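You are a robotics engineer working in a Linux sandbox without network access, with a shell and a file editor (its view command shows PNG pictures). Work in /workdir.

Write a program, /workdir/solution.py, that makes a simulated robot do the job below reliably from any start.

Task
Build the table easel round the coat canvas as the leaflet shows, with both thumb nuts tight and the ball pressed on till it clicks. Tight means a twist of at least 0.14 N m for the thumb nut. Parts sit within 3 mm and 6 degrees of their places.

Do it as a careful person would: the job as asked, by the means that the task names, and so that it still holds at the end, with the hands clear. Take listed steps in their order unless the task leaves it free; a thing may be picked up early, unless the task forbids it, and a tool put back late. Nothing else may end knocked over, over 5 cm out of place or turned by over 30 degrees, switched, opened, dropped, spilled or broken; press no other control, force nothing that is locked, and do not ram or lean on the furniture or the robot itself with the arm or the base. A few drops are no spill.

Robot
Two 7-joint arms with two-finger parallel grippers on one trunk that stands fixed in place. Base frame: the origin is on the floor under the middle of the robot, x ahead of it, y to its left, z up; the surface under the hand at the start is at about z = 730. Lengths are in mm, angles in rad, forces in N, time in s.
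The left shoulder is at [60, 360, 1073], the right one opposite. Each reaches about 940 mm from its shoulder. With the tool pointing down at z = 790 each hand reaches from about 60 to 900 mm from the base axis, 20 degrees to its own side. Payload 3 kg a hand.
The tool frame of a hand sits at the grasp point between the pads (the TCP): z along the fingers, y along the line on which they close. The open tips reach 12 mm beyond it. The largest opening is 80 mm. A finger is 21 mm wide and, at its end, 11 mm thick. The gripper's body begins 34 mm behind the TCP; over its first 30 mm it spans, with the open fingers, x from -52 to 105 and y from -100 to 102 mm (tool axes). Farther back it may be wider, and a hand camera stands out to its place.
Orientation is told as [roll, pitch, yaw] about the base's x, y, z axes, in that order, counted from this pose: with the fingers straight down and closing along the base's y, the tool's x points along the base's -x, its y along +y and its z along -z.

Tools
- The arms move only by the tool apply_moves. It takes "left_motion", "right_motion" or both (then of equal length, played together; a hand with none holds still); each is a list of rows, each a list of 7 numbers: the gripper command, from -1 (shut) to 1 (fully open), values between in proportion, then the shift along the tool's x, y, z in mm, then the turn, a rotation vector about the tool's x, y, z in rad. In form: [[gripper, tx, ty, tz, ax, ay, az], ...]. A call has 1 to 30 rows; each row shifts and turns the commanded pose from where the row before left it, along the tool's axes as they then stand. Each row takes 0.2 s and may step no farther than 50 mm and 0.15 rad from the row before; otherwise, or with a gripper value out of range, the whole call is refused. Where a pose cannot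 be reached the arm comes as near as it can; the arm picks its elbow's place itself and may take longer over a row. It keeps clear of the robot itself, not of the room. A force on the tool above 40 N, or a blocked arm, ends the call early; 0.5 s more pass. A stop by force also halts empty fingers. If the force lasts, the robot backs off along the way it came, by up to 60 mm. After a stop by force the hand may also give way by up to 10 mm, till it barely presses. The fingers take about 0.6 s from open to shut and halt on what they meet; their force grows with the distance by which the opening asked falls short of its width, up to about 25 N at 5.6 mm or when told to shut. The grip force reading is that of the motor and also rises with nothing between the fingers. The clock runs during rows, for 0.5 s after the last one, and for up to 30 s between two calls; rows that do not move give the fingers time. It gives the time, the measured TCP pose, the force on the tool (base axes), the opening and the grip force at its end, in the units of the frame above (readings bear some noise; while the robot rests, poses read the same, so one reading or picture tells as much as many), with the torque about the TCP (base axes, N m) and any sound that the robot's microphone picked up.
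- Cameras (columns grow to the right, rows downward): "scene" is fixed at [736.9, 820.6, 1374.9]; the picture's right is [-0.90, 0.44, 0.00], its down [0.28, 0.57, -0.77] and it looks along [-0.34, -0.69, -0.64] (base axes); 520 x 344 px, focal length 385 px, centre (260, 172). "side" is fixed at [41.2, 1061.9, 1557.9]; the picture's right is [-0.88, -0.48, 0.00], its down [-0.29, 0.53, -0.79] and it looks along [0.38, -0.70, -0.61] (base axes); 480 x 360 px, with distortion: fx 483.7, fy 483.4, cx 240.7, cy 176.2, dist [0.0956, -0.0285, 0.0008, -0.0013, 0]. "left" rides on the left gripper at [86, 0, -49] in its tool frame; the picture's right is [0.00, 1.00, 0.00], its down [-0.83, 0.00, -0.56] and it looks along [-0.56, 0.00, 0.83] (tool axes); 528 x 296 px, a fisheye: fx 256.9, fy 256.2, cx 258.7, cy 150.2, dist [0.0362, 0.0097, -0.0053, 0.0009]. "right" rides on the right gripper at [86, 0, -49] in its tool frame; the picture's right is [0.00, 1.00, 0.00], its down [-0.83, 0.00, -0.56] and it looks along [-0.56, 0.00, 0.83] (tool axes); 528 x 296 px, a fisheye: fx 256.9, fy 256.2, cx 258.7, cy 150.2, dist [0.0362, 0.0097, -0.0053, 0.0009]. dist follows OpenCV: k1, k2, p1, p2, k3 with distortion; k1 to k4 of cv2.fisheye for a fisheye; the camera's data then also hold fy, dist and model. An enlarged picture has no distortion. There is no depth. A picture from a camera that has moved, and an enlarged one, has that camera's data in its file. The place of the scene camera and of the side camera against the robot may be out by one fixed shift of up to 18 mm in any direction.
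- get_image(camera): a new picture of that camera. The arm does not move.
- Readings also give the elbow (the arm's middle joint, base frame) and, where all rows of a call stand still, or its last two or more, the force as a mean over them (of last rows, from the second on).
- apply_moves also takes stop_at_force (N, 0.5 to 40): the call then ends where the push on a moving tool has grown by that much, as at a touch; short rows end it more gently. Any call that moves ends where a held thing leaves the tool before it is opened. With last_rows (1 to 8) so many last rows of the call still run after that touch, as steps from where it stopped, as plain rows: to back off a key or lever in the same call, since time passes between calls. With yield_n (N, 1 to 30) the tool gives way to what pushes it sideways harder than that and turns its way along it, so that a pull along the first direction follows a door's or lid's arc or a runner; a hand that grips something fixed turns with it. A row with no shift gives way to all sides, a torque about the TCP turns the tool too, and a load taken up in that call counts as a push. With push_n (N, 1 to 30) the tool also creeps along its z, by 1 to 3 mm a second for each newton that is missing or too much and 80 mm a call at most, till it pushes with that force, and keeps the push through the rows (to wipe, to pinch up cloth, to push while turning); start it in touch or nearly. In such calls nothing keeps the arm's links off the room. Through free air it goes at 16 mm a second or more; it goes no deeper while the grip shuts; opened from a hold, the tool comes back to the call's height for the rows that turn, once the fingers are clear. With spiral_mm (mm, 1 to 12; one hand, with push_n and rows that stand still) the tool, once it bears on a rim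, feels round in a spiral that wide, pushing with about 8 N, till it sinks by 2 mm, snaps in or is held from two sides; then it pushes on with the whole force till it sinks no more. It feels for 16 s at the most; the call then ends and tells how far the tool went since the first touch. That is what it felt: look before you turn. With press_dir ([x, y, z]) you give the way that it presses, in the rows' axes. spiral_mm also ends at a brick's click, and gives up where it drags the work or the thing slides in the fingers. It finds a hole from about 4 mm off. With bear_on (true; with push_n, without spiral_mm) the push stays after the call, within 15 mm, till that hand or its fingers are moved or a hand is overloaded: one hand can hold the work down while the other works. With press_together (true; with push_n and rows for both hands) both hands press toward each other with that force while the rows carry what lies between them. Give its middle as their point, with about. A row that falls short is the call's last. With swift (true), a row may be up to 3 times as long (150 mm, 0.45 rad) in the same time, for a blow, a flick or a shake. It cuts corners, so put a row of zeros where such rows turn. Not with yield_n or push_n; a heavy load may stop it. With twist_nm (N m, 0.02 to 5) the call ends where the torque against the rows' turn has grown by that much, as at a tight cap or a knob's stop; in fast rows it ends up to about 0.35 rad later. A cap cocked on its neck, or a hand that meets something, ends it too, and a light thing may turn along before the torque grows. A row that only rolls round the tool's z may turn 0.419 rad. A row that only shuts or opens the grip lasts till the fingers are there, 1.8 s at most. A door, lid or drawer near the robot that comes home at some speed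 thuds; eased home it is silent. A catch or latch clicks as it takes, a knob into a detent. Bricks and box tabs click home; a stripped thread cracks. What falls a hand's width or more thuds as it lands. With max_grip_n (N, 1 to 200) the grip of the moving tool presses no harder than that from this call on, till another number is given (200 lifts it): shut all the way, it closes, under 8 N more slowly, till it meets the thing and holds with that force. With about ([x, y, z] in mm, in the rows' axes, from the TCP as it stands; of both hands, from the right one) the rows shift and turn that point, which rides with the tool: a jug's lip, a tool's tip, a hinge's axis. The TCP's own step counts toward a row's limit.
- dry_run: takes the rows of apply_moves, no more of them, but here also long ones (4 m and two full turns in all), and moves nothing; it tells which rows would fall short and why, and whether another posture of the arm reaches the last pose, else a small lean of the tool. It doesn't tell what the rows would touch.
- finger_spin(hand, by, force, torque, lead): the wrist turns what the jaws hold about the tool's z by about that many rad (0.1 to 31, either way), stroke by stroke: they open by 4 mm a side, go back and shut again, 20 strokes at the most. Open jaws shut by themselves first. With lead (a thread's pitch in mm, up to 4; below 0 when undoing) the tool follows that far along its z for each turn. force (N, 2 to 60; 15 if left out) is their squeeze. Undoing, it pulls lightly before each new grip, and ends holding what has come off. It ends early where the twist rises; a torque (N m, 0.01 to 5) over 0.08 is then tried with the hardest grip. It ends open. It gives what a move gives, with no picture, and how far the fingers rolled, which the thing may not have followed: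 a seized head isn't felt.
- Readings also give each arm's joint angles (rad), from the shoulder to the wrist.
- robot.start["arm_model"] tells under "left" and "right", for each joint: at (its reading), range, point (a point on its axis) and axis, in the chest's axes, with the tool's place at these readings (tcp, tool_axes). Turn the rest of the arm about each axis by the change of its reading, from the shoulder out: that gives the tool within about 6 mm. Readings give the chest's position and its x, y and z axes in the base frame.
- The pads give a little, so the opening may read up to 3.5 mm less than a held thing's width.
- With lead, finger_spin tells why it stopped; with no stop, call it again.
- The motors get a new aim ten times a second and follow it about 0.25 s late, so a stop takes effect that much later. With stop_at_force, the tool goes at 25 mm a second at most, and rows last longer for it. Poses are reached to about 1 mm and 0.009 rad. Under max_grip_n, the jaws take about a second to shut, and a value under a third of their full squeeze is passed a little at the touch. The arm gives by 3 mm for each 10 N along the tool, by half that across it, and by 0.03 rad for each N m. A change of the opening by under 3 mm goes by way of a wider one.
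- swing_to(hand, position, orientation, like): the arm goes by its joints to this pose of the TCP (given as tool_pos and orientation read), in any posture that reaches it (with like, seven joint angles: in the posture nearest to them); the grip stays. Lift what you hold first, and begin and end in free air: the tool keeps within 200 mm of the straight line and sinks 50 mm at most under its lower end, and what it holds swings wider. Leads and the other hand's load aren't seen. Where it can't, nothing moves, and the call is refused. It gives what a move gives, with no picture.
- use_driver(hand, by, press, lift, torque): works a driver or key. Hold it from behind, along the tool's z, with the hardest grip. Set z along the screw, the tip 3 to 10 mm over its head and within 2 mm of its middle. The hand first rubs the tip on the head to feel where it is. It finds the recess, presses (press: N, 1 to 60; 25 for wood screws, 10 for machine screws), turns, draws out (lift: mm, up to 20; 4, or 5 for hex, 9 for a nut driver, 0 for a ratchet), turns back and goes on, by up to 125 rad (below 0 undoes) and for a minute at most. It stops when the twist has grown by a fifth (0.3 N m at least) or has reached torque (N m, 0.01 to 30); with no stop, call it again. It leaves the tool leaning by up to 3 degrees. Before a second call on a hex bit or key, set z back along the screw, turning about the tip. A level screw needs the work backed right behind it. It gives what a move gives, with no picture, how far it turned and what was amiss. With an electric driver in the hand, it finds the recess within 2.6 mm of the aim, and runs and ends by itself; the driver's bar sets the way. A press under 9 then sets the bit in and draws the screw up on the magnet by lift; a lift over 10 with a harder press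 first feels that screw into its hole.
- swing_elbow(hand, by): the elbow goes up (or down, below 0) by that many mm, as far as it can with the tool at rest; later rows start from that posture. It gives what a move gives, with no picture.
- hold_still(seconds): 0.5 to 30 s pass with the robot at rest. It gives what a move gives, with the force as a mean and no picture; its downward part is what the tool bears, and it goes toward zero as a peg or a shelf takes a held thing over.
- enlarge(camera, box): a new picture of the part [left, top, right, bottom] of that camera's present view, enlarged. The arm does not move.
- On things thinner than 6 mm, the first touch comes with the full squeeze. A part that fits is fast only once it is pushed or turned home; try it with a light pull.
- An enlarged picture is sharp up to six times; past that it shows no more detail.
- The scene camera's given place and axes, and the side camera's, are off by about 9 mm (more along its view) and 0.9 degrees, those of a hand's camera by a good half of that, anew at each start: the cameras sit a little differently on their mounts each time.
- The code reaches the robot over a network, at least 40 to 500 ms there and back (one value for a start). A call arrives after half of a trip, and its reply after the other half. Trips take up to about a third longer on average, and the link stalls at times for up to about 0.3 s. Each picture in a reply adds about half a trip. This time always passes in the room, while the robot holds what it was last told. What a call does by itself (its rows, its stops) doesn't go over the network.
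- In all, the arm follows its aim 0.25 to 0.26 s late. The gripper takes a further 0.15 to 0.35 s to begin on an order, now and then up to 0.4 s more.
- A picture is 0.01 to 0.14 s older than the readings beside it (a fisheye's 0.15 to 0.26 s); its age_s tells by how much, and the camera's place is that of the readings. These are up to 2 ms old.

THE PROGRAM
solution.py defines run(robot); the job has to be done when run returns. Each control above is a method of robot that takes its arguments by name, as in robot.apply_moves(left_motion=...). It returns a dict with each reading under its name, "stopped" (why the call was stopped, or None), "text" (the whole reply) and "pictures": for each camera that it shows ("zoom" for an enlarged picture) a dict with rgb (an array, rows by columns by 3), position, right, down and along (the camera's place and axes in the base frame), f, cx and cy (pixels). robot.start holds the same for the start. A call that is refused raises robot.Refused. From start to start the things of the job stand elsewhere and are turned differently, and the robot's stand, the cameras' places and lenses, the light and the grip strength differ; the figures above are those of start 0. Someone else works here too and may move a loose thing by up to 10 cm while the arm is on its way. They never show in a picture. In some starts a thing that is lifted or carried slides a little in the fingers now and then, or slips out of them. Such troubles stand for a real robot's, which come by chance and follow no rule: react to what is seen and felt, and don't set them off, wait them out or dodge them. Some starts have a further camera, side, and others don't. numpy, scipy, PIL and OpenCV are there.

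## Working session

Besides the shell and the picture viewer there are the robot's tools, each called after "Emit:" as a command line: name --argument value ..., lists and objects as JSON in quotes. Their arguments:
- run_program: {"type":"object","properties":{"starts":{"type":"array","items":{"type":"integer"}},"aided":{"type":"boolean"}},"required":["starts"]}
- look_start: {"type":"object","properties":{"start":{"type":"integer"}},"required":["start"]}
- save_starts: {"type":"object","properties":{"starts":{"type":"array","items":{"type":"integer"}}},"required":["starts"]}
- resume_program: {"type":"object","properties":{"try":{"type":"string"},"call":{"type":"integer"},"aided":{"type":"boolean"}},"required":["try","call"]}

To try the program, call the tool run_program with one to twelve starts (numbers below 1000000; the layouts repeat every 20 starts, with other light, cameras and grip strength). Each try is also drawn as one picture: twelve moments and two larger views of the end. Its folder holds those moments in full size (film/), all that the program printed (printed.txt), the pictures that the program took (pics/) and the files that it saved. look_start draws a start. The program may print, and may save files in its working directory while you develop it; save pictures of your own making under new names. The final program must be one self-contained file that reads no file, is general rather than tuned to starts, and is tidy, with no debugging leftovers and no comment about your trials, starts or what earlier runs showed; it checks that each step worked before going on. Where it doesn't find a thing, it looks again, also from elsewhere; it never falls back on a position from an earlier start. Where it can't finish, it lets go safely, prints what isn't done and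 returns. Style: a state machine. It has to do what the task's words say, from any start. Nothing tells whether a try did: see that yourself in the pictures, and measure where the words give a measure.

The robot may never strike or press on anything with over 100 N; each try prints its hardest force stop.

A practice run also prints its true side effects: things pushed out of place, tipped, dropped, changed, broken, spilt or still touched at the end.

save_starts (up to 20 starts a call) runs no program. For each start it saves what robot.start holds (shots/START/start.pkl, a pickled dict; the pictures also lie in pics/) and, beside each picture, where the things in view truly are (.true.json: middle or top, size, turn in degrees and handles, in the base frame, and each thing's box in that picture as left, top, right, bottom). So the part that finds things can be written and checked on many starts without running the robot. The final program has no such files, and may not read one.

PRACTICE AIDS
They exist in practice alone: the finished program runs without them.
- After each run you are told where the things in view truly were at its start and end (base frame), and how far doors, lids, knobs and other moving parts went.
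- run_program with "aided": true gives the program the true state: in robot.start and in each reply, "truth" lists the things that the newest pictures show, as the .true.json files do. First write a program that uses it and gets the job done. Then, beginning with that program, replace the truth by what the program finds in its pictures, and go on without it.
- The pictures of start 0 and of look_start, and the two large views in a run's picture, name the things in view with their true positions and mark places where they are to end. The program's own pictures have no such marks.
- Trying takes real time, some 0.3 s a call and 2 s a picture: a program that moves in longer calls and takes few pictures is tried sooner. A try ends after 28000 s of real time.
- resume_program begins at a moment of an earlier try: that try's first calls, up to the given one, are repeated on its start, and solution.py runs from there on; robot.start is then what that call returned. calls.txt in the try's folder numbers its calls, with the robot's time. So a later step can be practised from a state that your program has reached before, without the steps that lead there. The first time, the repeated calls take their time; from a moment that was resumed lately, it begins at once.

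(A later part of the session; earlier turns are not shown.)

```bash
cd /workdir; cat src/d_arms.py src/e_world.py
```

```text
# ---------------------------------------------------------------------------
# The arms: their reach, their outline, and their commands
# ---------------------------------------------------------------------------

SIDES = ('left', 'right')
TOOL_DOWN = np.diag([-1.0, 1.0, -1.0])
MOUNT = frame((86.2, 0, -48.6), tool_frame((0, 0, 0), (-0.5636, 0, 0.8260), (-0.8260, 0, -0.5636))[:3, :3])
LENS = (257.0, np.array([258.7, 150.2]), np.array([528, 296]))    # focal length, centre, size
FINGER_TIP, FINGER_HALF = 12.0, 10.5


class Trouble(Exception):
    """A step did not work out."""


class Refusal(Trouble):
    """The robot would not carry out a command."""


@functools.lru_cache(maxsize=None)
def hand_boxes(opening):
    """The hand as boxes in tool axes: middles and half sizes. The first eight are the fingers."""
    spans = [((-FINGER_HALF, FINGER_HALF), sorted((side * opening / 2, side * (opening / 2 + thickness))), z)
             for side in (-1, 1)
             for thickness, z in ((12.5, (5, FINGER_TIP)), (16.5, (-4, 5)), (20.5, (-14, -4)), (26, (-36, -14)))]
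    spans += [((-32, 30.5), (-101, 102), (-112, -34)), ((-44, 44), (-92, 92), (-152, -110)),     # body and wrist
              ((-52, -30), (-27, 27), (-83, -45)), ((-47, -30), (-55, 55), (-83, -43)),
              ((-41, -30), (-90, 90), (-83, -41))]
    spans += [(x, (-half, half), z) for x, half, z in (                                           # the camera
        ((30, 40), 6, (-100, -70)), ((30, 45), 11, (-112, -81)), ((40, 62), 6, (-93, -76)), ((62, 80), 11, (-88, -68)),
        ((84, 97), 14, (-84, -50)), ((73, 103), 14, (-82, -59)), ((74, 109), 14, (-76, -67)))]
    spans = np.array(spans, float)
    return spans.mean(2), (spans[..., 1] - spans[..., 0]) / 2


def box_corners(middles, halves):
    signs = np.array(list(itertools.product((-1, 1), repeat=3)))
    return middles[:, None] + signs * halves[:, None]


def box_distance(points, middles, halves):
    """Each point's distance from the nearest of the boxes; below 0 inside."""
    points, middles, halves = (np.asarray(a.T, np.float32, 'C') for a in (points, middles, halves))
    out = np.abs(points[:, None] - middles[..., None]) - halves[..., None]
    return (np.sqrt((np.maximum(out, 0) ** 2).sum(0)) + np.minimum(out.max(0), 0)).min(0)


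@functools.lru_cache(maxsize=None)
def hand_shape(opening):
    shape = Shape()
    for corners in box_corners(*hand_boxes(opening)):
        shape.solid(corners)
    return shape.done(spacing=7.0)


@functools.lru_cache(maxsize=None)
def finger_shape(opening):
    """The fingers, a little enlarged, as they screen the hand's own camera."""
    shape = Shape()
    middles, halves = hand_boxes(opening)
    for corners in box_corners(middles[:8], halves[:8] + (0, 1, 0)):
        shape.solid(corners)
    return shape.done(spacing=30.0)


class Chain:
    """One arm's joints, for many postures at a time."""

    def __init__(self, model, chest):
        self.at = np.array(model['at'])
        self.low, self.high = np.array(model['range']).T
        self.middle = (self.low + self.high) / 2
        self.points = apply(chest, model['point'])
        self.axes = unit(model['axis']) @ chest[:3, :3].T
        self.tool = chest @ frame(model['tcp'], np.array(model['tool_axes']).T)
        self.skews = np.array([np.cross(np.eye(3), a) for a in self.axes])

    def forward(self, q):
        """Tool poses, and the points and axes of the joints."""
        q = np.atleast_2d(q) - self.at
        R, t = np.tile(np.eye(3), (len(q), 1, 1)), np.zeros((len(q), 3))
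        points, axes = [], []
        for angle, point, axis, K in zip(q.T, self.points, self.axes, self.skews):
            points.append(R @ point + t)
            axes.append(R @ axis)
            R = R @ (np.eye(3) + np.sin(angle)[:, None, None] * K
                     + (1 - np.cos(angle))[:, None, None] * (K @ K))
            t = points[-1] - R @ point
        T = np.tile(np.eye(4), (len(q), 1, 1))
        T[:, :3, :3], T[:, :3, 3] = R @ self.tool[:3, :3], R @ self.tool[:3, 3] + t
        return T, np.stack(points, 1), np.stack(axes, 1)

    def _guess(self, targets):
        """An elbow-up posture that faces each target, with the hand rolled to suit."""
        q = np.tile([0, 0.1, 0, 1.9, 0, 1.1, -0.8], (len(targets), 1))
        out = targets[:, :3, 3] - 200 * targets[:, :3, 2] - self.points[0]
        q[:, 0] = np.arctan2(out[:, 1], out[:, 0]) * np.sign(self.axes[0, 2])
        T, _, axes = self.forward(q)
        D = T[:, :3, :3].transpose(0, 2, 1) @ targets[:, :3, :3]
        roll = np.arctan2(D[:, 1, 0] - D[:, 0, 1], D[:, 0, 0] + D[:, 1, 1])
        q[:, 6] += roll * np.sign((axes[:, 6] * T[:, :3, 2]).sum(1))
        q[:, 6] -= 2 * np.pi * np.round((q[:, 6] - self.middle[6]) / (2 * np.pi))
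        return q

    def solve(self, targets, start=None):
        """Joint angles for the poses, and how much strain each means (inf: out of reach)."""
        targets = np.reshape(targets, (-1, 4, 4))
        q = self._guess(targets) if start is None else np.array(np.broadcast_to(start, (len(targets), 7)))
        half, size, busy = self.high - self.middle - 0.03, np.ones(len(q)), np.arange(len(q))
        for i in range(40):
            now = np.clip(q[busy], self.middle - half, self.middle + half)
            T, points, axes = self.forward(now)
            error = np.hstack([(targets[busy, :3, 3] - T[:, :3, 3]) / 300, Rotation.from_matrix(
                targets[busy, :3, :3] @ T[:, :3, :3].transpose(0, 2, 1)).as_rotvec()])
            q[busy], size[busy] = now, np.linalg.norm(error, axis=1)
            outward = (now - self.middle) / half
            J = np.concatenate([np.cross(axes, T[:, None, :3, 3] - points) / 300, axes], 2)
            pull = -(0.15 * now * [0, 0, 1, 0, 0.15, 0, 0] + 0.3 * outward ** 15) * (i < 28)
            wanted = error / np.maximum(1, size[busy] / 0.4)[:, None] - np.einsum('nji,nj->ni', J, pull)
            free = J * (1.02 - outward ** 24)[..., None]            # a joint near its end is spared
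            damped = free.transpose(0, 2, 1) @ J + 0.002 * np.eye(6)
            going = (i < 39) & ((i < 16) | (size[busy] > 5e-4))
            q[busy[going]] += (pull + (free @ np.linalg.solve(damped, wanted[..., None]))[..., 0])[going]
            busy = busy[going]
            if not len(busy):
                break
        room = np.minimum(q - self.low, self.high - q)
        strain = ((np.maximum(0, 1 - room / 0.35) ** 2).sum(1) * 3 + 0.25 * q[:, 2] ** 2 + 0.08 * q[:, 4] ** 2
                  + 6 * np.maximum(0, 0.95 - q[:, 3]) ** 2 + 40 * np.maximum(0, 0.75 - q[:, 3]) ** 2
                  + 2 * np.maximum(0, 0.35 - q[:, 5]) ** 2)
        return q, np.where(size < 2e-3, strain, np.inf)

    def pieces(self, q):
        """The arm up to the hand as rods: their ends and radii."""
        T, points, _ = self.forward(q)
        shoulder, bend, elbow, wrist, last = points[0, [1, 2, 3, 4, 6]]
        back = T[0, :3, 2]
        return [(shoulder, bend, 75), (elbow, wrist, 62), (wrist, last - 112 * back, 52),
                (last - 112 * back, last - 45 * back, 47)]

    def links(self, q):
        """Balls that cover those rods: middles and radii."""
        pieces = list(zip(self.pieces(q), (5, 10, 4, 4)))
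        return (np.vstack([np.linspace(a, b, n) for (a, b, _), n in pieces]),
                np.concatenate([np.full(n, r) for (_, _, r), n in pieces]))


class Arm:
    """One arm with its gripper and camera."""

    def __init__(self, rig, side):
        self.rig, self.side = rig, side
        self.outward = Y if side == 'left' else -Y
        self.chain = Chain(rig.start['arm_model'][side],
                           frame(rig.start['chest position'], np.array(rig.start['chest axes']).T))
        self.camera = Camera()
        self.held, self.grasp = None, None    # the part in the fingers, and the tool's pose in its axes
        self.width = 0.0                      # of the part, where it is held
        self.snags = []                       # tool poses that have led to trouble in the present step
        self.read(rig.start)
        self.aim = self.pose                  # the commanded pose
        self.grip = 1.0

    def read(self, reply):
        R = Rotation.from_euler('xyz', reply[self.side + '_orientation']).as_matrix() @ TOOL_DOWN
        self.pose = frame(reply[self.side + '_tool_pos'], R)
        self.q = np.array(reply[self.side + '_joint angles'])
        self.force, self.moment = np.array(reply[self.side + '_ft_force']), np.array(reply[self.side + '_moment'])
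        self.opening = reply[self.side + '_opening']
        if self.held:
            self.held.pose = self.pose @ inv(self.grasp)

    def rows(self, poses, pace):
        rows, last = [], self.aim
        for pose in poses:
            distance, angle = gap(last, pose)
            n, first = int(np.ceil(max(distance / pace, angle / min(0.008 * pace, 0.14), 1e-6))), last
            for i in range(n):
                following = between(first, pose, (i + 1) / n)
                step, last = inv(last) @ following, following
                rows.append([self.grip, *map(float, step[:3, 3]), *map(float, rotvec(step))])
        return rows

    def send(self, rows, **options):
        """Play rows, and keep track of the commanded pose."""
        reply = self.rig.call('apply_moves', **{self.side + '_motion': rows}, **options)
        start, stopped = self.aim, reply['stopped']
        for row in rows:
            self.aim = self.aim @ frame(row[1:4], rot(row[4:]))
        if stopped and "row's line" in stopped:
            line, gone = (np.r_[T[:3, 3], 200 * rotvec(T)] for T in (inv(start) @ self.aim, inv(start) @ self.pose))
            self.aim = between(start, self.aim, gone @ line / (line @ line + 1e-9))
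        elif stopped:
            self.aim = self.pose
        self.check_hold()
        return reply

    def follow(self, poses, pace, **options):
        """Play poses one after the other; gives why the arm stopped early, or None."""
        rows = self.rows(poses, pace)
        for i in range(0, len(rows), 30):
            stopped = self.send(rows[i:i + 30], **options)['stopped']
            if stopped:
                return stopped
        return None

    def move(self, *poses, pace=8.0):
        """Go along straight lines through free air."""
        stopped = self.follow(poses, pace)
        distance, angle = gap(self.pose, self.aim)
        if stopped or distance > 8 or angle > 0.05:
            self.aim = self.pose
            raise (Trouble if stopped else Refusal)(f'the {self.side} arm did not get there: {stopped or "it fell short"}')

    def feel(self, pose, force, pace=5.0):
        """Go slowly and straight to a pose; tells whether a push of that force ended it first."""
        return bool(self.follow([pose], pace, stop_at_force=force))

    def trim(self):
        """Take some of the miss of a free move for a lasting one, which the next moves make up for."""
        self.aim = between(self.aim, self.pose, 0.35)

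    def swing(self, pose, posture):
        """Go through free air by the joints, so that the elbow ends where it is meant to."""
        angles = Rotation.from_matrix(pose[:3, :3] @ TOOL_DOWN).as_euler('xyz')
        reply = self.rig.call('swing_to', hand=self.side, position=pose[:3, 3].tolist(),
                              orientation=angles.tolist(), like=posture.tolist())
        self.aim = pose
        if reply['stopped'] or gap(self.pose, pose)[0] > 6:
            self.aim = self.pose
            self.check_hold()
            raise Trouble(f'the {self.side} arm was stopped: {reply["stopped"]}')
        self.check_hold()

    def ease(self, pose):
        """Make a very small move by the joints, which ends truer than one by rows."""
        try:
            self.swing(pose, self.q)
        except Refusal:
            self.move(pose, pace=2)

    def check_hold(self):
        if self.held and self.opening < max(self.width - 7, 1):
            kind, self.held = self.held.kind, None
            raise Trouble(f'the {kind} slipped out of the fingers')

    def set_opening(self, width, **options):
        self.grip = float(np.clip(width / 40 - 1, -1, 1))
        self.send([[self.grip, 0, 0, 0, 0, 0, 0]], **options)

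    def outline(self):
        """The hand and the arm, as they screen the other hand's camera."""
        rods, ball = Shape(), unit([v for v in itertools.product((-1, 0, 1), repeat=3) if any(v)])
        for a, b, radius in self.chain.pieces(self.q):
            rods.solid(np.vstack([a + radius * ball, b + radius * ball]))
        return [(hand_shape(round(self.opening)), self.pose), (rods.done(300.0), np.eye(4))]

    def picture(self, point, size):
        """An enlarged picture of about size mm round a point."""
        self.rig.come_to_rest()
        focal, centre, frame_size = LENS
        q = apply(inv(self.pose @ MOUNT @ self.camera.offset), point)
        off = max(np.hypot(q[0], q[1]), 1e-6)
        angle = np.arctan2(off, q[2])
        middle = centre + focal * angle * (1 + 0.036 * angle ** 2) * q[:2] / off
        half = float(np.clip(focal * np.arctan(size / 2 / np.linalg.norm(q)), 30, 147))
        middle = np.clip(middle, half, frame_size - half)
        box = [int(v) for v in (*(middle - half), *(middle + half))]
        picture = self.rig.robot.enlarge(camera=self.side, box=box)['pictures']['zoom']
        view = View(picture, self.camera)
        self.pose = view.given @ inv(MOUNT)
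        if self.held:
            self.held.pose = self.pose @ inv(self.grasp)
        view.screens = [(finger_shape(round(self.opening)), self.pose), *self.rig.other(self).outline()]
        return view


class Rig:
    """Both arms, kept up to date with each reply of the robot."""

    def __init__(self, robot):
        self.robot, self.start = robot, robot.start
        self.arms = [Arm(self, side) for side in SIDES]
        self.resting = True
        self.clicked = False                  # a click has been heard since this was last cleared

    def other(self, arm):
        return self.arms[arm is self.arms[0]]

    def call(self, tool, **arguments):
        try:
            reply = getattr(self.robot, tool)(**arguments)
        except self.robot.Refused as refusal:
            raise Refusal(f'{tool} was refused: {refusal}') from None
        for arm in self.arms:
            arm.read(reply)
        self.resting = tool == 'hold_still'
        self.clicked |= any(line.startswith('heard') and ('click' in line or 'snap' in line)
                            for line in reply['text'].splitlines())
        return reply

    def come_to_rest(self):
        """Pictures are older than their readings, so the arms must have stood for a moment."""
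        if not self.resting:
            self.call('hold_still', seconds=0.6)
# ---------------------------------------------------------------------------
# What stands where, and how an arm gets about between it
# ---------------------------------------------------------------------------

TABLE_HEIGHT = 730.0
FAR = 40.0                 # clearances are not told apart beyond this
ALOOF = 80.0               # the further room that an arm is left for fine work
HAND_BALLS = [(0, -60, -75), (0, 60, -75), (70, 0, -70), (0, 0, -25)]


class Thing:
    """Something in the room, with its best known pose."""

    def __init__(self, kind, pose):
        self.kind, self.pose = kind, pose
        self.built_in = kind in ('mat', 'room', 'leaflet', 'box')

    @property
    def shape(self):
        return SHAPES[self.kind]

    @property
    def centre(self):
        return apply(self.pose, self.shape.centre)


class World:
    """The table with all that has been found on it."""

    def __init__(self, things=(), mat=None):
        self.things, self.mat = list(things), mat

    def without(self, *things):
        return World([thing for thing in self.things if thing not in things], self.mat)

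    def floor(self, points):
        """The height of the mat or the table under the points."""
        points = np.asarray(points, float)
        if not self.mat:
            return np.full(points.shape[:-1], TABLE_HEIGHT + MAT_THICKNESS)
        off_mat = (np.abs(apply(inv(self.mat.pose), points)[..., :2]) > MAT_HALF).any(-1)
        return self.mat.pose[2, 3] - MAT_THICKNESS * off_mat

    def lift(self, shape, pose):
        """How high a thing is over the mat or the table."""
        points = apply(pose, shape.cloud)
        return (points[:, 2] - self.floor(points)).min()

    def stood(self, pose):
        """The nearest pose that is upright, with its origin on the mat or the table."""
        return shifted(level(pose), (self.floor(pose[:3, 3]) - pose[2, 3]) * Z)

    def on_table(self, points):
        local = apply(inv(self.mat.pose), points)[..., :2]
        return ((local > TABLE[0] + 2) & (local < TABLE[1] - 2)).all(-1)

    def add(self, kind, pose):
        self.things.append(Thing(kind, pose))
        return self.things[-1]

    def loose(self):
        return [thing for thing in self.things if not thing.built_in]

    def solids(self, *but):
        return [(thing.shape, thing.pose) for thing in self.things if thing not in but]

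    def standing(self):
        return [thing for thing in self.things if thing.kind not in ('mat', 'room')]

    def screens(self, *but):
        """The solids that hide or explain parts of a picture."""
        return [(thing.shape, thing.pose) for thing in self.standing() if thing not in but]


class Space:
    """What one arm has to keep clear of: the things and the other arm.

    The other arm's links are left a wide berth, as the robot demands, and so is its hand at any poses ahead of it:
    close by, its moves are less true.
    """

    def __init__(self, world, arm, but=(), ahead=(), alone=False, around=None):
        self.world, self.arm = world, arm
        other = arm.rig.other(arm)
        solids = world.solids(arm.held, *but)
        self.balls, self.radii = np.zeros((0, 3)), np.zeros(0)
        if not alone:
            solids += [(hand_shape(round(other.opening)), pose) for pose in (other.pose, *ahead)]
            postures = [other.q, *(other.chain.solve(np.array(ahead), other.q)[0] if ahead else ())]
            balls = [*map(other.chain.links, postures), *[(apply(T, HAND_BALLS), np.full(4, 50.0)) for T in ahead]]
            self.balls, self.radii = map(np.concatenate, zip(*balls))
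            self.radii = self.radii + ALOOF
        self.cloud = np.vstack([np.zeros((1, 3))] + [apply(T, shape.cloud) for shape, T in solids])
        self.tree = cKDTree(self.cloud, balanced_tree=False)
        if around:
            self.cloud = self.cloud[np.linalg.norm(self.cloud - around[0], axis=1) < around[1]]

    def height(self, poses, opening):
        """How far the hand's lowest point is over the table, for one pose or many."""
        corners = box_corners(*hand_boxes(round(opening))).reshape(-1, 3)
        corners = corners @ np.swapaxes(poses[..., :3, :3], -1, -2) + poses[..., None, :3, 3]
        return (corners[..., 2] - self.world.floor(corners)).min(-1)

    def hand(self, pose, opening, far=FAR):
        """The hand's distance from all but the table."""
        boxes, back = hand_boxes(round(opening)), inv(pose)
        x, y, z = near = (back[:3, :3] @ self.cloud.T + back[:3, 3:]).astype(np.float32)
        slab = (np.abs(x) < 44 + far) & (np.abs(y) < 102 + far) | (np.abs(x - 29) < 81 + far) & (np.abs(y) < 18 + far)
        fingers = (np.abs(x) < FINGER_HALF + far) & (np.abs(y) < opening / 2 + 25 + far) & (z < FINGER_TIP + far)
        near = near[:, (z > -152 - far) & (slab & (z < far - 35) | fingers)]
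        return min(box_distance(near.T, *boxes).min(initial=far),
                   (box_distance(apply(back, self.balls), *boxes) - self.radii).min(initial=far))

    def load(self, shape, pose):
        """A carried part's distance from other things, and its height over the table."""
        points = apply(pose, shape.cloud[::1 + len(shape.cloud) // 250])
        distance = min(self.tree.query(points, distance_upper_bound=FAR)[0].min(), FAR)
        return distance, (points[:, 2] - self.world.floor(points)).min()

    def links(self, q, arm):
        """An arm's distance from everything."""
        balls, radii = arm.chain.links(q)
        apart = np.linalg.norm(balls[:, None] - self.balls, axis=2) - radii[:, None] - self.radii
        return min((self.tree.query(balls, distance_upper_bound=120)[0] - radii).min(), apart.min(initial=FAR),
                   (balls[:, 2] - radii - self.world.floor(balls)).min())

    def room(self, pose, q):
        """Distance from things and height over the table, of the arm as it is loaded now."""
        arm = self.arm
        room = np.array([min(self.hand(pose, arm.opening), self.links(q, arm)), self.height(pose, arm.opening)])
        if arm.held:
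            room = np.minimum(room, self.load(arm.held.shape, pose @ inv(arm.grasp)))
        return room


def joint_path(arm, postures):
    """Tool poses and postures, close together, along straight moves of the joints."""
    chain, steps = arm.chain, [postures[0]]
    for a, b in zip(postures, postures[1:]):
        probe = chain.forward(np.linspace(a, b, 9))[0]
        size = max(max(d / 38, angle / 0.125) for d, angle in map(gap, probe, probe[1:]))
        steps += list(np.linspace(a, b, int(8 * size) + 2)[1:])
    return chain.forward(np.array(steps))[0], steps


def legs(arm, a, b):
    """Postures from a on to b, between which the tool's way is nearly straight."""
    points = arm.chain.forward(np.linspace(a, b, 9))[0][:, :3, 3]
    bulge = np.linalg.norm(points - np.linspace(points[0], points[-1], 9), axis=1).max()
    if bulge < 110 and points[:, 2].min() > points[[0, -1], 2].min() - 25 and np.abs(b - a).max() < 1.9:
        return [b]
    return legs(arm, a, (a + b) / 2) + legs(arm, (a + b) / 2, b)


def routes(arm, goal):
    """Lists of poses to go by on the way to goal, the plainest first."""
    start, shoulder = arm.pose, arm.chain.points[1]
    yield []

    def raised(pose, height, inward=0.0):
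        offset = inward * unit((shoulder - pose[:3, 3]) * (1, 1, 0))
        return shifted(pose, offset + max(height - pose[2, 3], 0) * Z)

    low, high = sorted((start[2, 3], goal[2, 3]))
    heights = sorted({high, high + 50, *(h for h in (900, 980, 1060, 1130, 1200) if h > high + 80)})
    for height in heights:
        yield [raised(start, height), raised(goal, height)]
        for inward in (90, 200):
            yield [raised(start, height, inward), raised(goal, height, inward)]
    for height, back in itertools.product(heights[1:], (60, 130)):
        out, into = start @ frame(-back * Z), goal @ frame(-back * Z)
        yield [out, raised(out, height, back), raised(into, height, back), into]
    rest = rest_pose(arm)
    for lift in (0, 60, 140):
        yield [shifted(start, lift * Z), rest, shifted(goal, lift * Z)]


def rest_pose(arm):
    return frame((340, 0, TABLE_HEIGHT + 420) + 450 * arm.outward, TOOL_DOWN)


def grow_way(arm, first, last, clear):
    """A clear way between two postures, from two trees of moves that grow toward each other; or None."""
    rng, chain = np.random.default_rng(len(arm.snags)), arm.chain
    ends = chain.forward(np.array([first, last]))[0]
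    poses = [shifted(between(*ends, rng.uniform()), rng.normal((-50, 0, 130), 120))
             @ turn(rng.normal(0, (0.25, 0.25, 0.7))) for _ in range(250)]
    samples, strains = chain.solve(np.array(poses))
    trees = [[[first]], [[last]]]                      # each holds the ways from its root

    def reach(tree, target):
        way = min(tree, key=lambda way: np.linalg.norm((way[-1] - target) * (2, 2, 1.5, 1.5, 0.7, 0.7, 0.5)))
        poses, steps = joint_path(arm, [way[-1], target])
        passed = list(itertools.takewhile(lambda step: clear(*step), zip(poses[1:], steps[1:])))
        if passed:
            tree.append([*way, passed[-1][1]])
        return tree[-1] if passed else way

    for i, sample in enumerate(samples[strains < 3]):
        one = reach(trees[i % 2], sample)
        other = reach(trees[1 - i % 2], one[-1])
        if np.allclose(one[-1], other[-1]):
            return (one + other[-2::-1])[::1 if i % 2 == 0 else -1]
    return None


def plan_travel(world, arm, goal, like=None, hard=False):
    """The postures to go by on a clear way to goal, or None. If hard, a winding way will do."""
    space = Space(world, arm)
    (last,), (strain,) = arm.chain.solve(goal, like)
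    if np.isinf(strain):
        return None
    ends = [(pose, space.room(pose, q)) for pose, q in ((arm.pose, arm.q), (goal, last))]

    def clear(pose, q, wanted=(14, 45)):
        for end, room in ends:
            wanted = np.minimum(wanted, room - 2 + 0.2 * max(gap(end, pose)[0] - 20, 0))
        return (space.room(pose, q) >= wanted).all()

    def open_way(postures, wanted=(14, 45)):
        poses, steps = joint_path(arm, postures)
        return all(clear(poses[i], steps[i], wanted) for i in np.argsort(np.arange(len(poses)) % 4, kind='stable'))

    def plain_ways():
        for route in routes(arm, goal):
            starts = [arm.q if 2 * i < len(route) else last for i in range(len(route))]
            postures, strains = arm.chain.solve(np.array(route), np.array(starts)) if route else ((), [0])
            if max(strains) < strain + 3:
                yield [arm.q, *postures, last]

    way = next((way for wanted in ((30, 65), (14, 45)) for way in plain_ways() if open_way(way, wanted)), None)
    if not way and hard:
        way = grow_way(arm, arm.q, last, clear)
        for i in reversed(range(1, len(way or ()) - 1)):
            if open_way([way[i - 1], way[i + 1]]):
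                del way[i]
    return way and [q for a, b in zip(way, way[1:]) for q in legs(arm, a, b)]


def take_leg(arm, pose, posture, halvings=2):
    """Go by the joints to a posture; a leg that the robot refuses is taken in halves."""
    try:
        arm.swing(pose, posture)
    except Refusal:
        if halvings:
            middle = (arm.q + posture) / 2
            take_leg(arm, arm.chain.forward(middle)[0][0], middle, halvings - 1)
            take_leg(arm, pose, posture, halvings - 1)
        elif np.abs(posture - arm.q).max() < 0.5:
            arm.move(*joint_path(arm, [arm.q, posture])[0][1:-1], pose, pace=12)
        else:
            raise


def travel(world, arm, goal, like=None, way=None):
    """Take the hand to a pose through free air, in a posture near to like if that is given."""
    distance, angle = gap(arm.pose, goal)
    if distance < 2 and angle < 0.015:
        return
    way = way or plan_travel(world, arm, goal, like, hard=True)
    if not way:
        raise Trouble(f'the {arm.side} arm finds no clear way')
    for posture in way[:-1]:
        if np.abs(posture - arm.q).max() > 0.05:
            take_leg(arm, arm.chain.forward(posture)[0][0], posture)
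    take_leg(arm, goal, way[-1])


def try_travel(world, arm, goal, like=None):
    """Tells whether there was a plain way to a pose, and the robot took it."""
    way = plan_travel(world, arm, goal, like)
    try:
        if way:
            travel(world, arm, goal, way=way)
    except Refusal:
        return False
    return bool(way)


def park(world, arm):
    travel(world, arm, rest_pose(arm))


@functools.lru_cache(maxsize=None)
def view_stations(elevations):
    """Camera poses at unit distance that look at the origin."""
    stations = []
    for elevation, azimuth, roll in itertools.product(elevations, range(0, 360, 24), (-35, 0, 35)):
        a, e = azimuth * DEG, elevation * DEG
        along = np.array([np.cos(a) * np.cos(e), np.sin(a) * np.cos(e), -np.sin(e)])
        aside = np.clip((elevation - 56) * 0.4, -5, 12) * DEG
        stations.append(tool_frame(-along, along, Z) @ turn(roll * DEG * Z) @ turn(-aside * X))
    return np.array(stations)


def go_and_see(world, arm, points, distance, dislike, but=(), ahead=(), elevations=(84, 68, 54, 41, 29)):
    """Take the hand's camera to where it sees the points well; tells whether it got there.

    dislike gives a cost for each direction from the points to the camera.
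    """
    middle, stations = points.mean(0), view_stations(elevations)
    space, screens = Space(world, arm, ahead=ahead), [*world.solids(*but), *arm.rig.other(arm).outline()]
    good = []
    for stretch in (1.0, 1.4, 1.9, 2.5):
        if len(good) > 3 and 1.2 * (stretch - 1) > sorted(good, key=lambda entry: entry[0])[1][0] - 0.2:
            break
        cameras = stations.copy()
        cameras[:, :3, 3] = middle + distance * stretch * stations[:, :3, 3]
        poses = cameras @ inv(MOUNT @ arm.camera.offset)
        postures, strains = arm.chain.solve(poses)
        costs = strains + dislike(stations[:, :3, 3]) + 1.2 * (stretch - 1) + 0.12 * np.abs(postures - arm.q).max(1)
        for i in np.argsort(costs):
            if np.isinf(costs[i]) or (len(good) > 5 and costs[i] > sorted(cost for cost, _ in good)[3]):
                break
            if (space.room(poses[i], postures[i]) > (28, 55)).all():
                good.append((costs[i] + 6 * screened(cameras[i, :3, 3], points, screens).mean(), poses[i]))
    return any(try_travel(world, arm, pose) for _, pose in sorted(good, key=lambda entry: entry[0])[:10])
```

```bash
cd /workdir; cat src/h_grips.py
```

```text
# ---------------------------------------------------------------------------
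# Choosing how to hold a part
# ---------------------------------------------------------------------------

# pose: the tool's, in the part's axes; slack: by how much the width may shrink as the part turns between the pads;
# margin: the least room that the hand is to have, which may be less once the grip has been taken.
Grip = namedtuple('Grip', 'pose width cost slack margin', defaults=[0, 1.2])

# The line on which the fingers may close, the part's width there, and points between the pads.
GRIP_SITES = {
    'upright': [(axis, 14, [(0, 0, z) for z in (85, 110, 50)]) for axis in (X, Y)],
    'mast': [(axis, width, [(0, 0, z) for z in (52, 72, 25)]) for axis, width in ((X, 10), (Y, 18))],
    'ledge': [(X, 51, [(-12.5, y, 9) for y in (12.5, -12.5, 45, -45)]),
              (Z, 16.7, [(-22, y, 8.3) for y in (25, -25)]), (Z, 12, [(2, y, 6) for y in (25, -25)])],
    'rail': [(X, 26, [(0, y, 9) for y in (0, 35, -35)]), (Z, 18, [(0, y, 9) for y in (25, -25)])],
    'clamp': [(Y, 44, [(-13, 0, 8)]), (X, 48, [(-13, 0, 8)]), (Z, 16, [(-19, y, 8) for y in (10, -10)])],
    'canvas': [(X, 16, [(0, y, 138) for y in (25, -25, 34, -34)])],
    'drawer': [(Y, 56, [(x, 0, 12) for x in (40, 60, 95)]), (Z, 22, [(40, y, 11) for y in (26, -26)])],
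    'peg': [(Y, 12.7, [(0, 0, z) for z in (31, 25, 39)]), (Y, 5.2, [(0, 0, 5)]), (Z, 39, [(0, 0, 19.5)])],
    'nut': [(Y, 23.4, [(0, 0, 9)]), (Z, 14, [(0, 0, 7)])],
    'ball': [(Y, 23.8, [(0, 0, BALL_MIDDLE)])],
    'pot': [(Y, 34.4, [(0, 0, 20)])],
    'brush': [(X, 10, [(0, -7, 0)])]}
# How far askew (degrees) the fingers may close on a lying part, its width that way, and the middle along it.
PINCH_SITES = {'peg': [(25, 20.6, 28.3), (45, 26, 27), (68, 39, 19.5)]}
# Where the fingertips may push a part home.
PUSH_SITES = {'upright': [(0, 0, 166)], 'peg': [(0, 0, 39)], 'ledge': [(2, 0, 12)], 'mast': [(0, 0, 98)],
              'rail': [(0, y, 18) for y in (20, -20)], 'clamp': [(-8, y, 16) for y in (20, -20)],
              'ball': [(0, 0, 23.7)], 'drawer': [(-14, 0, 11)], 'pot': [(0, y, 30) for y in (16, -16)],
              'canvas': [(-8, y, 60) for y in (20, -20)]}
HOPELESS = 30.0            # the cost of what cannot be done
STROKE = 60.0              # how far the open hand comes straight up to a part


def symmetries(kind):
    """The turns that leave a part looking and fitting the same."""
    count = 36 if kind == 'brush' else 24 if kind in ROUND else 2 if kind in ('upright', 'mast', 'rail') else 1
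    return np.array([turn(2 * np.pi * i / count * ROUND.get(kind, Z)) for i in range(count)])


def stands_clear(kind, pose, opening, outs):
    """Whether the hand at a pose misses a part that is shifted by each of outs, in tool axes."""
    cloud = SHAPES[kind].cloud
    cloud = apply(inv(pose), cloud[::1 + len(cloud) // 1200])
    return all(box_distance(cloud + out, *hand_boxes(round(opening))).min() > 1.5 for out in outs)


@functools.lru_cache(maxsize=None)
def grips(kind):
    """All ways to hold a part in which the hand touches it with the pads alone."""
    found = []
    for closing, width, points in GRIP_SITES[kind]:
        straight = X if closing is Z else -Z
        flips = (1,) if len(symmetries(kind)) > 1 and closing is not Z else (1, -1)
        tilts = range(-30, 31, 10) if kind in ROUND and closing is Z else range(-180, 180, 10)
        for point, depth, tilt, flip in itertools.product(points, (11, 7.5, 4.7, 3), tilts, flips):
            approach = rot(tilt * DEG * closing) @ straight
            square = approach if kind == 'ball' else rot(round(tilt / 90) * np.pi / 2 * closing) @ straight
            slant = np.linalg.norm(np.cross(approach, square))
            corner = FINGER_TIP * (approach @ square) + FINGER_HALF * slant
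            pose = tool_frame(point + (depth - corner) * square, approach, flip * closing)
            if stands_clear(kind, pose, width + 6, (0 * Z, 20 * Z)):
                lever = np.linalg.norm(point - SHAPES[kind].centre) * (3 if kind == 'ledge' else 1)
                found.append(Grip(pose, width, 0.012 * lever + 0.003 * (11 - depth) ** 3 + 0.3 * slant))
    return found


@functools.lru_cache(maxsize=None)
def pinches(kind):
    """Rough grips, good enough to take a part out of a tight corner and set it aside."""
    found = []
    for (skew, width, middle), side, tilt, depth, flip in itertools.product(
            PINCH_SITES.get(kind, ()), (1, -1), np.arange(-50, 51, 10) * DEG, (4.7, 3), (1, -1)):
        closing = rot(side * skew * DEG * X) @ Y
        corner = FINGER_TIP * np.cos(tilt) + FINGER_HALF * abs(np.sin(tilt))
        pose = tool_frame((depth - corner, 0, middle), rot(tilt * closing) @ X, flip * closing)
        if stands_clear(kind, pose, width + 6, (0 * Z, 20 * Z)):
            found.append(Grip(pose, width, 3 + skew / 40 + 0.003 * (11 - depth) ** 3, width - GRIP_SITES[kind][0][1]))
    return found


def push_direction(kind):
    return X if kind in ('drawer', 'canvas') else -Z


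@functools.lru_cache(maxsize=None)
def pokes(kind):
    """Poses in which the shut fingers' tips, or an edge of them, bear on a part to push it home."""
    found, inward = [], push_direction(kind)
    spins = (0,) if kind in ROUND else range(0, 360, 30)
    for point, spin, tilt in itertools.product(PUSH_SITES.get(kind, ()), spins, range(-70, 71, 10)):
        closing = rot(spin * DEG * inward) @ Y
        pose = tool_frame(point, rot(tilt * DEG * closing) @ inward, closing)
        local = inward @ pose[:3, :3]
        pose = pose @ frame((-FINGER_HALF * np.sign(local[0].round(3)), 0, -FINGER_TIP))
        if stands_clear(kind, pose, 0, (2.5 * local, 12 * local)):
            found.append(Grip(pose, 0.0, 0.5 * abs(local[0])))
    return found


# One arm's use of a grip at a place: the cost so far, the tool's pose there, how wide the fingers
# open, at which pose of the way they let go, the use that this one follows, and the arm's posture.
Option = namedtuple('Option', 'cost arm grip tool opening stop before posture', defaults=[None] * 5)


def fresh_options(arms, choices):
    return [Option(grip.cost, arm, grip) for arm in arms for grip in choices]


def cheapest_first(options):
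    return sorted(options, key=lambda option: option.cost)


class Berth:
    """A place where a part is taken or left.

    way lists the part's poses from that place outward, and it may be let go at any of the first
    `stops` of them. spares are the gaps that the open fingers may leave round it, the widest first.
    Where the other hand is to watch, a hand had better come from its own side.
    """

    def __init__(self, world, rig, part, way, spares, stops=1, watched=False):
        self.space = Space(world, rig.arms[0], but=[part], alone=True, around=(way[0][:3, 3], 330 + part.shape.radius))
        self.way, self.spares, self.stops, self.watched = np.array(way), spares, stops, watched
        self.turns = symmetries(part.kind)
        self.rated = {}

    def room(self, poses, opening):
        """The least clearance of the hand along some poses, told up to 8 mm."""
        free = min(8, self.space.height(poses[0], opening) + 3)
        for pose in poses:
            if free > 0:
                free = min(free, self.space.hand(pose, opening, 8))
        return free

    def rate(self, hold, width, margin=1.2):
        """The cost of cramped room for a hold, how wide to open the fingers, and where."""
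        key = hold.tobytes(), width, margin
        if key not in self.rated:
            best, carried, closed = (np.inf, None, None), self.way @ hold, 8
            for stop in reversed(range(self.stops)):
                closed = min(closed, self.room(carried[stop:None if stop == self.stops - 1 else stop + 1], width))
                stroke = [carried[stop] @ frame(-out * Z) for out in (0, 14, 34, STROKE)]
                for spare in self.spares if closed > margin else ():
                    free = min(closed, self.room(stroke, width + spare))
                    cost = ((8 - free) / 5) ** 2 + 0.05 * (self.spares[0] - spare) + 0.3 * stop
                    if free > margin and cost < best[0]:
                        best = cost, min(width + spare, 80), stop
                    if free == closed:
                        break
            self.rated[key] = best
        return self.rated[key]

    def usable(self, grip):
        """The grip under those turns of the part that keep the hand above the table."""
        holds = self.turns @ grip.pose
        tools = self.way[self.stops - 1] @ holds
        return holds[(tools[:, 2, 2] < 0.3) & (self.space.height(tools, grip.width + self.spares[-1]) > grip.margin)]

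    def strains(self, arm, holds):
        """How hard each of some holds is on an arm, and its postures at both ends of the way."""
        tools = self.way[0] @ holds
        near, strains = arm.chain.solve(tools)
        far, able = near.copy(), np.isfinite(strains)
        if able.any():
            far[able], more = arm.chain.solve(self.way[-1] @ holds[able], near[able])
            back = arm.chain.solve(tools[able] @ frame(-STROKE * Z), near[able])[1]
            strains[able] = np.max([strains[able], more, back], 0)
        strains += 2.5 * self.watched * np.maximum(tools[:, :3, 2] @ arm.outward, 0) ** 2
        strains += 0.004 * np.maximum(-tools[:, :3, 3] @ arm.outward - 80, 0)
        for snag in arm.snags:
            strains += 1.2 * (np.linalg.norm((tools - snag)[:, :3] * (1, 1, 1, 0.01), axis=(1, 2)) < 0.5)
        return strains, near, far

    def extend(self, options, most=None):
        """The options, or the cheapest of them, carried on to this place as far as they can be."""
        usable = ((option, self.usable(option.grip)) for option in cheapest_first(options))
        usable = list(itertools.islice(((option, holds) for option, holds in usable if len(holds)), most))
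        found = []
        for arm in dict.fromkeys(option.arm for option, _ in usable):
            own = [(option, holds) for option, holds in usable if option.arm is arm]
            stack, end = np.concatenate([holds for _, holds in own]), 0
            strains, near, far = self.strains(arm, stack)
            for option, holds in own:
                best, limit, end = None, option.cost + 7, end + len(holds)
                for i in end - len(holds) + np.argsort(strains[end - len(holds):end]):
                    if option.cost + strains[i] > limit - 0.1:
                        break
                    cost, opening, stop = self.rate(stack[i], option.grip.width, option.grip.margin)
                    cost += option.cost + strains[i]
                    if cost < limit:
                        free = min(30, *(self.space.links(q, arm) for q in (near[i], far[i])))
                        cost += ((30 - free) / 13) ** 2 if free > 6 else np.inf
                    if cost < limit:
                        limit = cost
                        best = Option(cost, arm, option.grip, self.way[0] @ stack[i], opening, stop, option, near[i])
                found += [best] if best else []
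        return cheapest_first(found)


def table_berth(world, rig, part, pose):
    """The berth of a part that lies about. A round one is turned till the fingers can close on it level."""
    if part.kind in ROUND:
        axis, closing, up = ROUND[part.kind], GRIP_SITES[part.kind][0][0], pose[2, :3]
        pose = pose @ turn(np.arctan2(-up @ closing, up @ np.cross(axis, closing)) * axis)
    return Berth(world, rig, part, [shifted(pose, lift * Z) for lift in (0, 15, 35, 60)], (16, 11, 7))


def plan_takes(world, rig, part, rough=False):
    """The ways to pick a part up, the cheapest first. A thin bar may be taken askew: it rolls as the fingers shut."""
    options, found = fresh_options(rig.arms, grips(part.kind) + rough * pinches(part.kind)), []
    for skew in (0, 11, 22) if part.kind in ('mast', 'upright') else (0,):
        for sign in {np.sign(skew), -np.sign(skew)} if not found or found[0].cost > 2 else ():
            berth = table_berth(world, rig, part, part.pose @ turn(sign * skew * DEG * Z))
            found = cheapest_first(found + [take._replace(cost=take.cost + 0.1 * skew) for take in berth.extend(options)])
    return found


def awkwardness(world, rig, part):
    return min([take.cost for take in plan_takes(world, rig, part)] + [HOPELESS])


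# ---------------------------------------------------------------------------
# Changing the grip: from hand to hand, or by way of the table
# ---------------------------------------------------------------------------

PASSING_SPARE = 12.0
# The directions that may point up when a part is put down, each with a cost.
STEADY_RESTS = {**{kind: [(ups[0], 0)] for kind, ups in RESTS.items()}, 'canvas': [(Z, 0)],
                'upright': [(Y, 0), (X, 0)], 'mast': [(X, 0), (Y, 0.2)], 'rail': [(Z, 0), (X, 0.5)],
                'peg': [(X, 0), (Z, 5)], 'nut': [(Z, 0), (-Z, 0.5)]}
SETTLING = ('nut', 'rail', 'peg')                      # these settle if they are let go at a slant


def hands_apart(poses, opening, other_opening):
    """The gap between a hand and another at each of some poses in its axes."""
    (middles, halves), (others, other_halves) = hand_boxes(round(opening)), hand_boxes(round(other_opening))
    theirs = poses[:, :3, :3].transpose(0, 2, 1)
    crossed = unit(np.cross(np.eye(3)[:, None], theirs[:, None]).reshape(-1, 9, 3))
    axes = np.concatenate([np.broadcast_to(np.eye(3), theirs.shape), theirs, crossed], 1).transpose(0, 2, 1)
    centres = (others @ theirs + poses[:, None, :3, 3]) @ axes
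    extents = (halves @ np.abs(axes))[:, :, None] + (other_halves @ np.abs(theirs @ axes))[:, None]
    return (np.abs((middles @ axes)[:, :, None] - centres[:, None]) - extents).max(3).min((1, 2))


def plan_hand_over(kind, holds, leaves):
    """Ways for the other hand to take over a held part, the cheapest first; tool is its pose in the giver's axes."""
    pairs = [(hold, leave) for hold in holds[:60] for leave in [x for x in leaves if x.arm is not hold.arm][:80]]
    if not pairs:
        return []
    turns = symmetries(kind)
    poses = np.concatenate([inv(hold.grip.pose) @ turns @ leave.grip.pose for hold, leave in pairs])
    costs = np.repeat([hold.cost + leave.cost for hold, leave in pairs], len(turns)) + 0.6 * (1 + poses[:, 2, 2])
    widths = np.repeat([(hold.grip.width, leave.grip.width) for hold, leave in pairs], len(turns), 0)
    order, found = np.array([i for i in np.argsort(costs) if poses[i, 2, 2] < 0.2][:20000]), []
    for chunk in np.split(order, range(400, len(order), 400)):
        if not len(chunk) or (len(found) > 8 and costs[chunk[0]] > cheapest_first(found)[0].cost):
            break
        for giving, taking in np.unique(widths[chunk], axis=0):
            these = chunk[(widths[chunk] == (giving, taking)).all(1)]
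            free = np.minimum(hands_apart(poses[these], giving, taking) + 1.5, 8)
            these, free = these[free > 2.7], free[free > 2.7]
            for back in (frame(-out * Z) for out in (0, 15, 40) if len(these)):
                free = np.minimum(free, hands_apart(poses[these] @ back, giving, taking + PASSING_SPARE))
                free = np.minimum(free, hands_apart(inv(back) @ poses[these], giving + PASSING_SPARE, taking))
            for i, room in zip(these[free > 2.5], free[free > 2.5]):
                hold, leave = pairs[i // len(turns)]
                found.append(Option(costs[i] + ((8 - room) / 5) ** 2, leave.arm, leave.grip, poses[i],
                                    leave.grip.width + PASSING_SPARE, 0, hold))
    return cheapest_first(found)


def meetings(world, giver, passing):
    """Poses for the giving hand, low over the table, that leave both arms at ease; the best first."""
    taker, wrists = giver.rig.other(giver), unit(Z - passing.tool[:3, 2])
    spots = np.array(list(itertools.product((400, 470, 540, 610), range(-240, 241, 120), (930, 1020, 1130))), float)
    spots = spots[world.on_table(spots - 30 * X)]
    space = Space(world, giver, alone=True)
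    room = space.tree.query(spots, distance_upper_bound=170)[0]
    spots = spots[np.argsort(np.abs(spots - (470, 0, 930)) @ (1, 0.6, 1) + 8 * (170 - np.minimum(room, 170)))[:8]]
    turns = [rot(yaw * Z) @ rot(roll * DEG * Y) @ swing(wrists, -giver.outward)
             for yaw in (0, -0.5, 0.5) for roll in range(0, 360, 15)]
    poses = np.array([frame(spot, R) for spot in spots for R in turns])
    (mine, strains), (theirs, more) = giver.chain.solve(poses), taker.chain.solve(poses @ passing.tool)
    costs = strains + more + 0.003 * (poses[:, 2, 3] - 930)
    for i in np.argsort(costs)[:60]:
        hands = [(poses[i], giver, mine[i]), (poses[i] @ passing.tool, taker, theirs[i])]
        if costs[i] < 6 and all(min(space.links(q, arm), space.height(pose, 80), space.hand(pose, 80),
                                    space.hand(pose @ frame(-STROKE * Z), 80)) > 25 for pose, arm, q in hands):
            yield poses[i]


def free_spots(world, arms, part):
    """Up to three places on the table with room round them, well within some arms' reach and not before the box."""
    radius, box = part.shape.radius, next(thing for thing in world.things if thing.kind == 'box')
    xs, ys = (np.arange(low + 70 + radius, high - 70 - radius, 20) for low, high in TABLE.T)
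    spots = apply(world.mat.pose, list(itertools.product(xs, ys, [0])))
    spots[:, 2] = world.floor(spots)
    cloud = Space(world, arms[0], but=[part], alone=True).cloud
    low, tall = (cKDTree(points[:, :2]).query(spots[:, :2])[0]
                 for points in (cloud, cloud[cloud[:, 2] > world.mat.pose[2, 3] + 30]))
    reach = np.max([np.linalg.norm((spots - arm.chain.points[1])[:, :2], axis=1) for arm in arms], 0)
    merit = (np.minimum(low - radius, 120 if part.kind == 'canvas' else 45) + 0.35 * np.minimum(tall, 190)
             + (spots[:, 2] - TABLE_HEIGHT) - 0.25 * np.maximum(np.abs(reach - 520) - 70, 0)
             - 0.04 * np.abs(spots[:, 1]) - 30 * (np.abs(spots[:, 1] - box.centre[1]) < 100 + radius))
    merit[low < radius + 4] = -np.inf
    for _ in range(3):
        if np.isfinite(merit.max()):
            yield spots[merit.argmax()]
            merit[np.linalg.norm(spots - spots[merit.argmax()], axis=1) < 130] = -np.inf


def resting(kind, up, yaw, spot, slant=0.0):
    """The pose of a part that lies on a spot with one of its directions up, or is held just over it at a slant."""
    shape = SHAPES[kind]
    pose = frame(R=rot(yaw * Z) @ swing(up, Z) @ rot(slant * Y)) @ frame(-shape.centre)
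    return shifted(pose, spot + (3 * bool(slant) - apply(pose, shape.vertices)[:, 2].min()) * Z)


def plan_stopover(world, rig, part, holds, leaves):
    """Ways to put a held part down where it can be taken anew, the cheapest first."""
    found, kind = [], part.kind
    spots = list(free_spots(world, [holds[0].arm, (leaves[0] if leaves[0].tool is not None else holds[0]).arm], part))

    @functools.lru_cache(maxsize=None)
    def onward(spot, up, yaw):
        berth = table_berth(world, rig, part, resting(kind, up, yaw, spot))
        return min([option.cost for option in berth.extend(leaves, 10)], default=7)

    for slant in (0, 0.42, -0.42) if kind in SETTLING else (0,):
        for spot, (up, cost) in itertools.product(spots, STEADY_RESTS[kind]):
            alike = kind in ROUND and abs(up @ ROUND[kind]) > 0.99
            yaws = (0, -0.5, 0.5) if kind == 'canvas' else (0,) if alike and not slant else np.arange(8) * np.pi / 4
            cost += 1.5 * bool(slant)
            for yaw in yaws if not found or holds[0].cost + cost + leaves[0].cost < found[0].cost - 0.3 else ():
                for put in table_berth(world, rig, part, resting(kind, up, yaw, spot, slant)).extend(holds, 8)[:1]:
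                    if not found or put.cost + cost + leaves[0].cost < found[0].cost:
                        total = put.cost + cost + onward(tuple(spot), tuple(up), yaw * (not alike))
                        found = cheapest_first([*found, put._replace(cost=total)])
    return found


def plan_drop(world, rig, part, hold):
    """A way to lay a held part down however it then comes to lie, for want of a better one."""
    spots = list(free_spots(world, [hold.arm], part))
    for lift in (0, 5, 10, 15):
        found = []
        for spot, lean, yaw in itertools.product(spots, (0, 0.6, -0.6), np.arange(6) * np.pi / 3):
            pose = resting(part.kind, hold.grip.pose[:3, :3] @ rot(lean * Y) @ -Z, yaw, spot + lift * Z)
            found += [put._replace(cost=put.cost + 0.1 * apply(pose, part.shape.centre)[2])
                      for put in table_berth(world, rig, part, pose).extend([hold])]
        if found:
            return cheapest_first(found)[0]
    raise Trouble(f'there is nowhere to put the {part.kind} down')


Route = namedtuple('Route', 'cost by option')          # by: 'direct', 'hand_over', 'stopover' or None


def plan_route(world, rig, part, holds, berth):
    """The best way to go on toward a berth from any of some holds on a part; with no berth, to set it aside."""
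    direct = berth.extend(holds) if berth else []
    routes = [Route(HOPELESS, None, None), *[Route(option.cost, 'direct', option) for option in direct[:1]]]
    if holds and (not direct or direct[0].cost > holds[0].cost + 4.5):
        leaves = fresh_options(rig.arms, grips(part.kind))
        leaves = berth.extend(leaves) if berth else cheapest_first(leaves)
        if leaves:
            routes += [Route(option.cost + 2.5, 'stopover', option)
                       for option in plan_stopover(world, rig, part, holds, leaves)[:1]]
        if leaves and berth:
            routes += [Route(option.cost + 3.5, 'hand_over', option)
                       for option in plan_hand_over(part.kind, holds, leaves)[:8]
                       if next(meetings(world, option.before.arm, option), None) is not None][:1]
    return min(routes, key=lambda route: route.cost)


def hindrance(world, points, movable, cost, plan):
    """The thing near some points whose removal lets plan find a clearly cheaper route, or None."""
    tree = cKDTree(points)
    distances = {thing: tree.query(apply(thing.pose, thing.shape.cloud))[0].min() - thing.centre[2] + points[:, 2].min()
                 for thing in movable}
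    near = sorted((thing for thing in movable if distances[thing] < 130), key=distances.get)[:3]
    for gone in [[thing] for thing in near] + [near] * (len(near) > 1):
        if plan(world.without(*gone)).cost < cost - 3.5:
            return gone[0]
    return None
```

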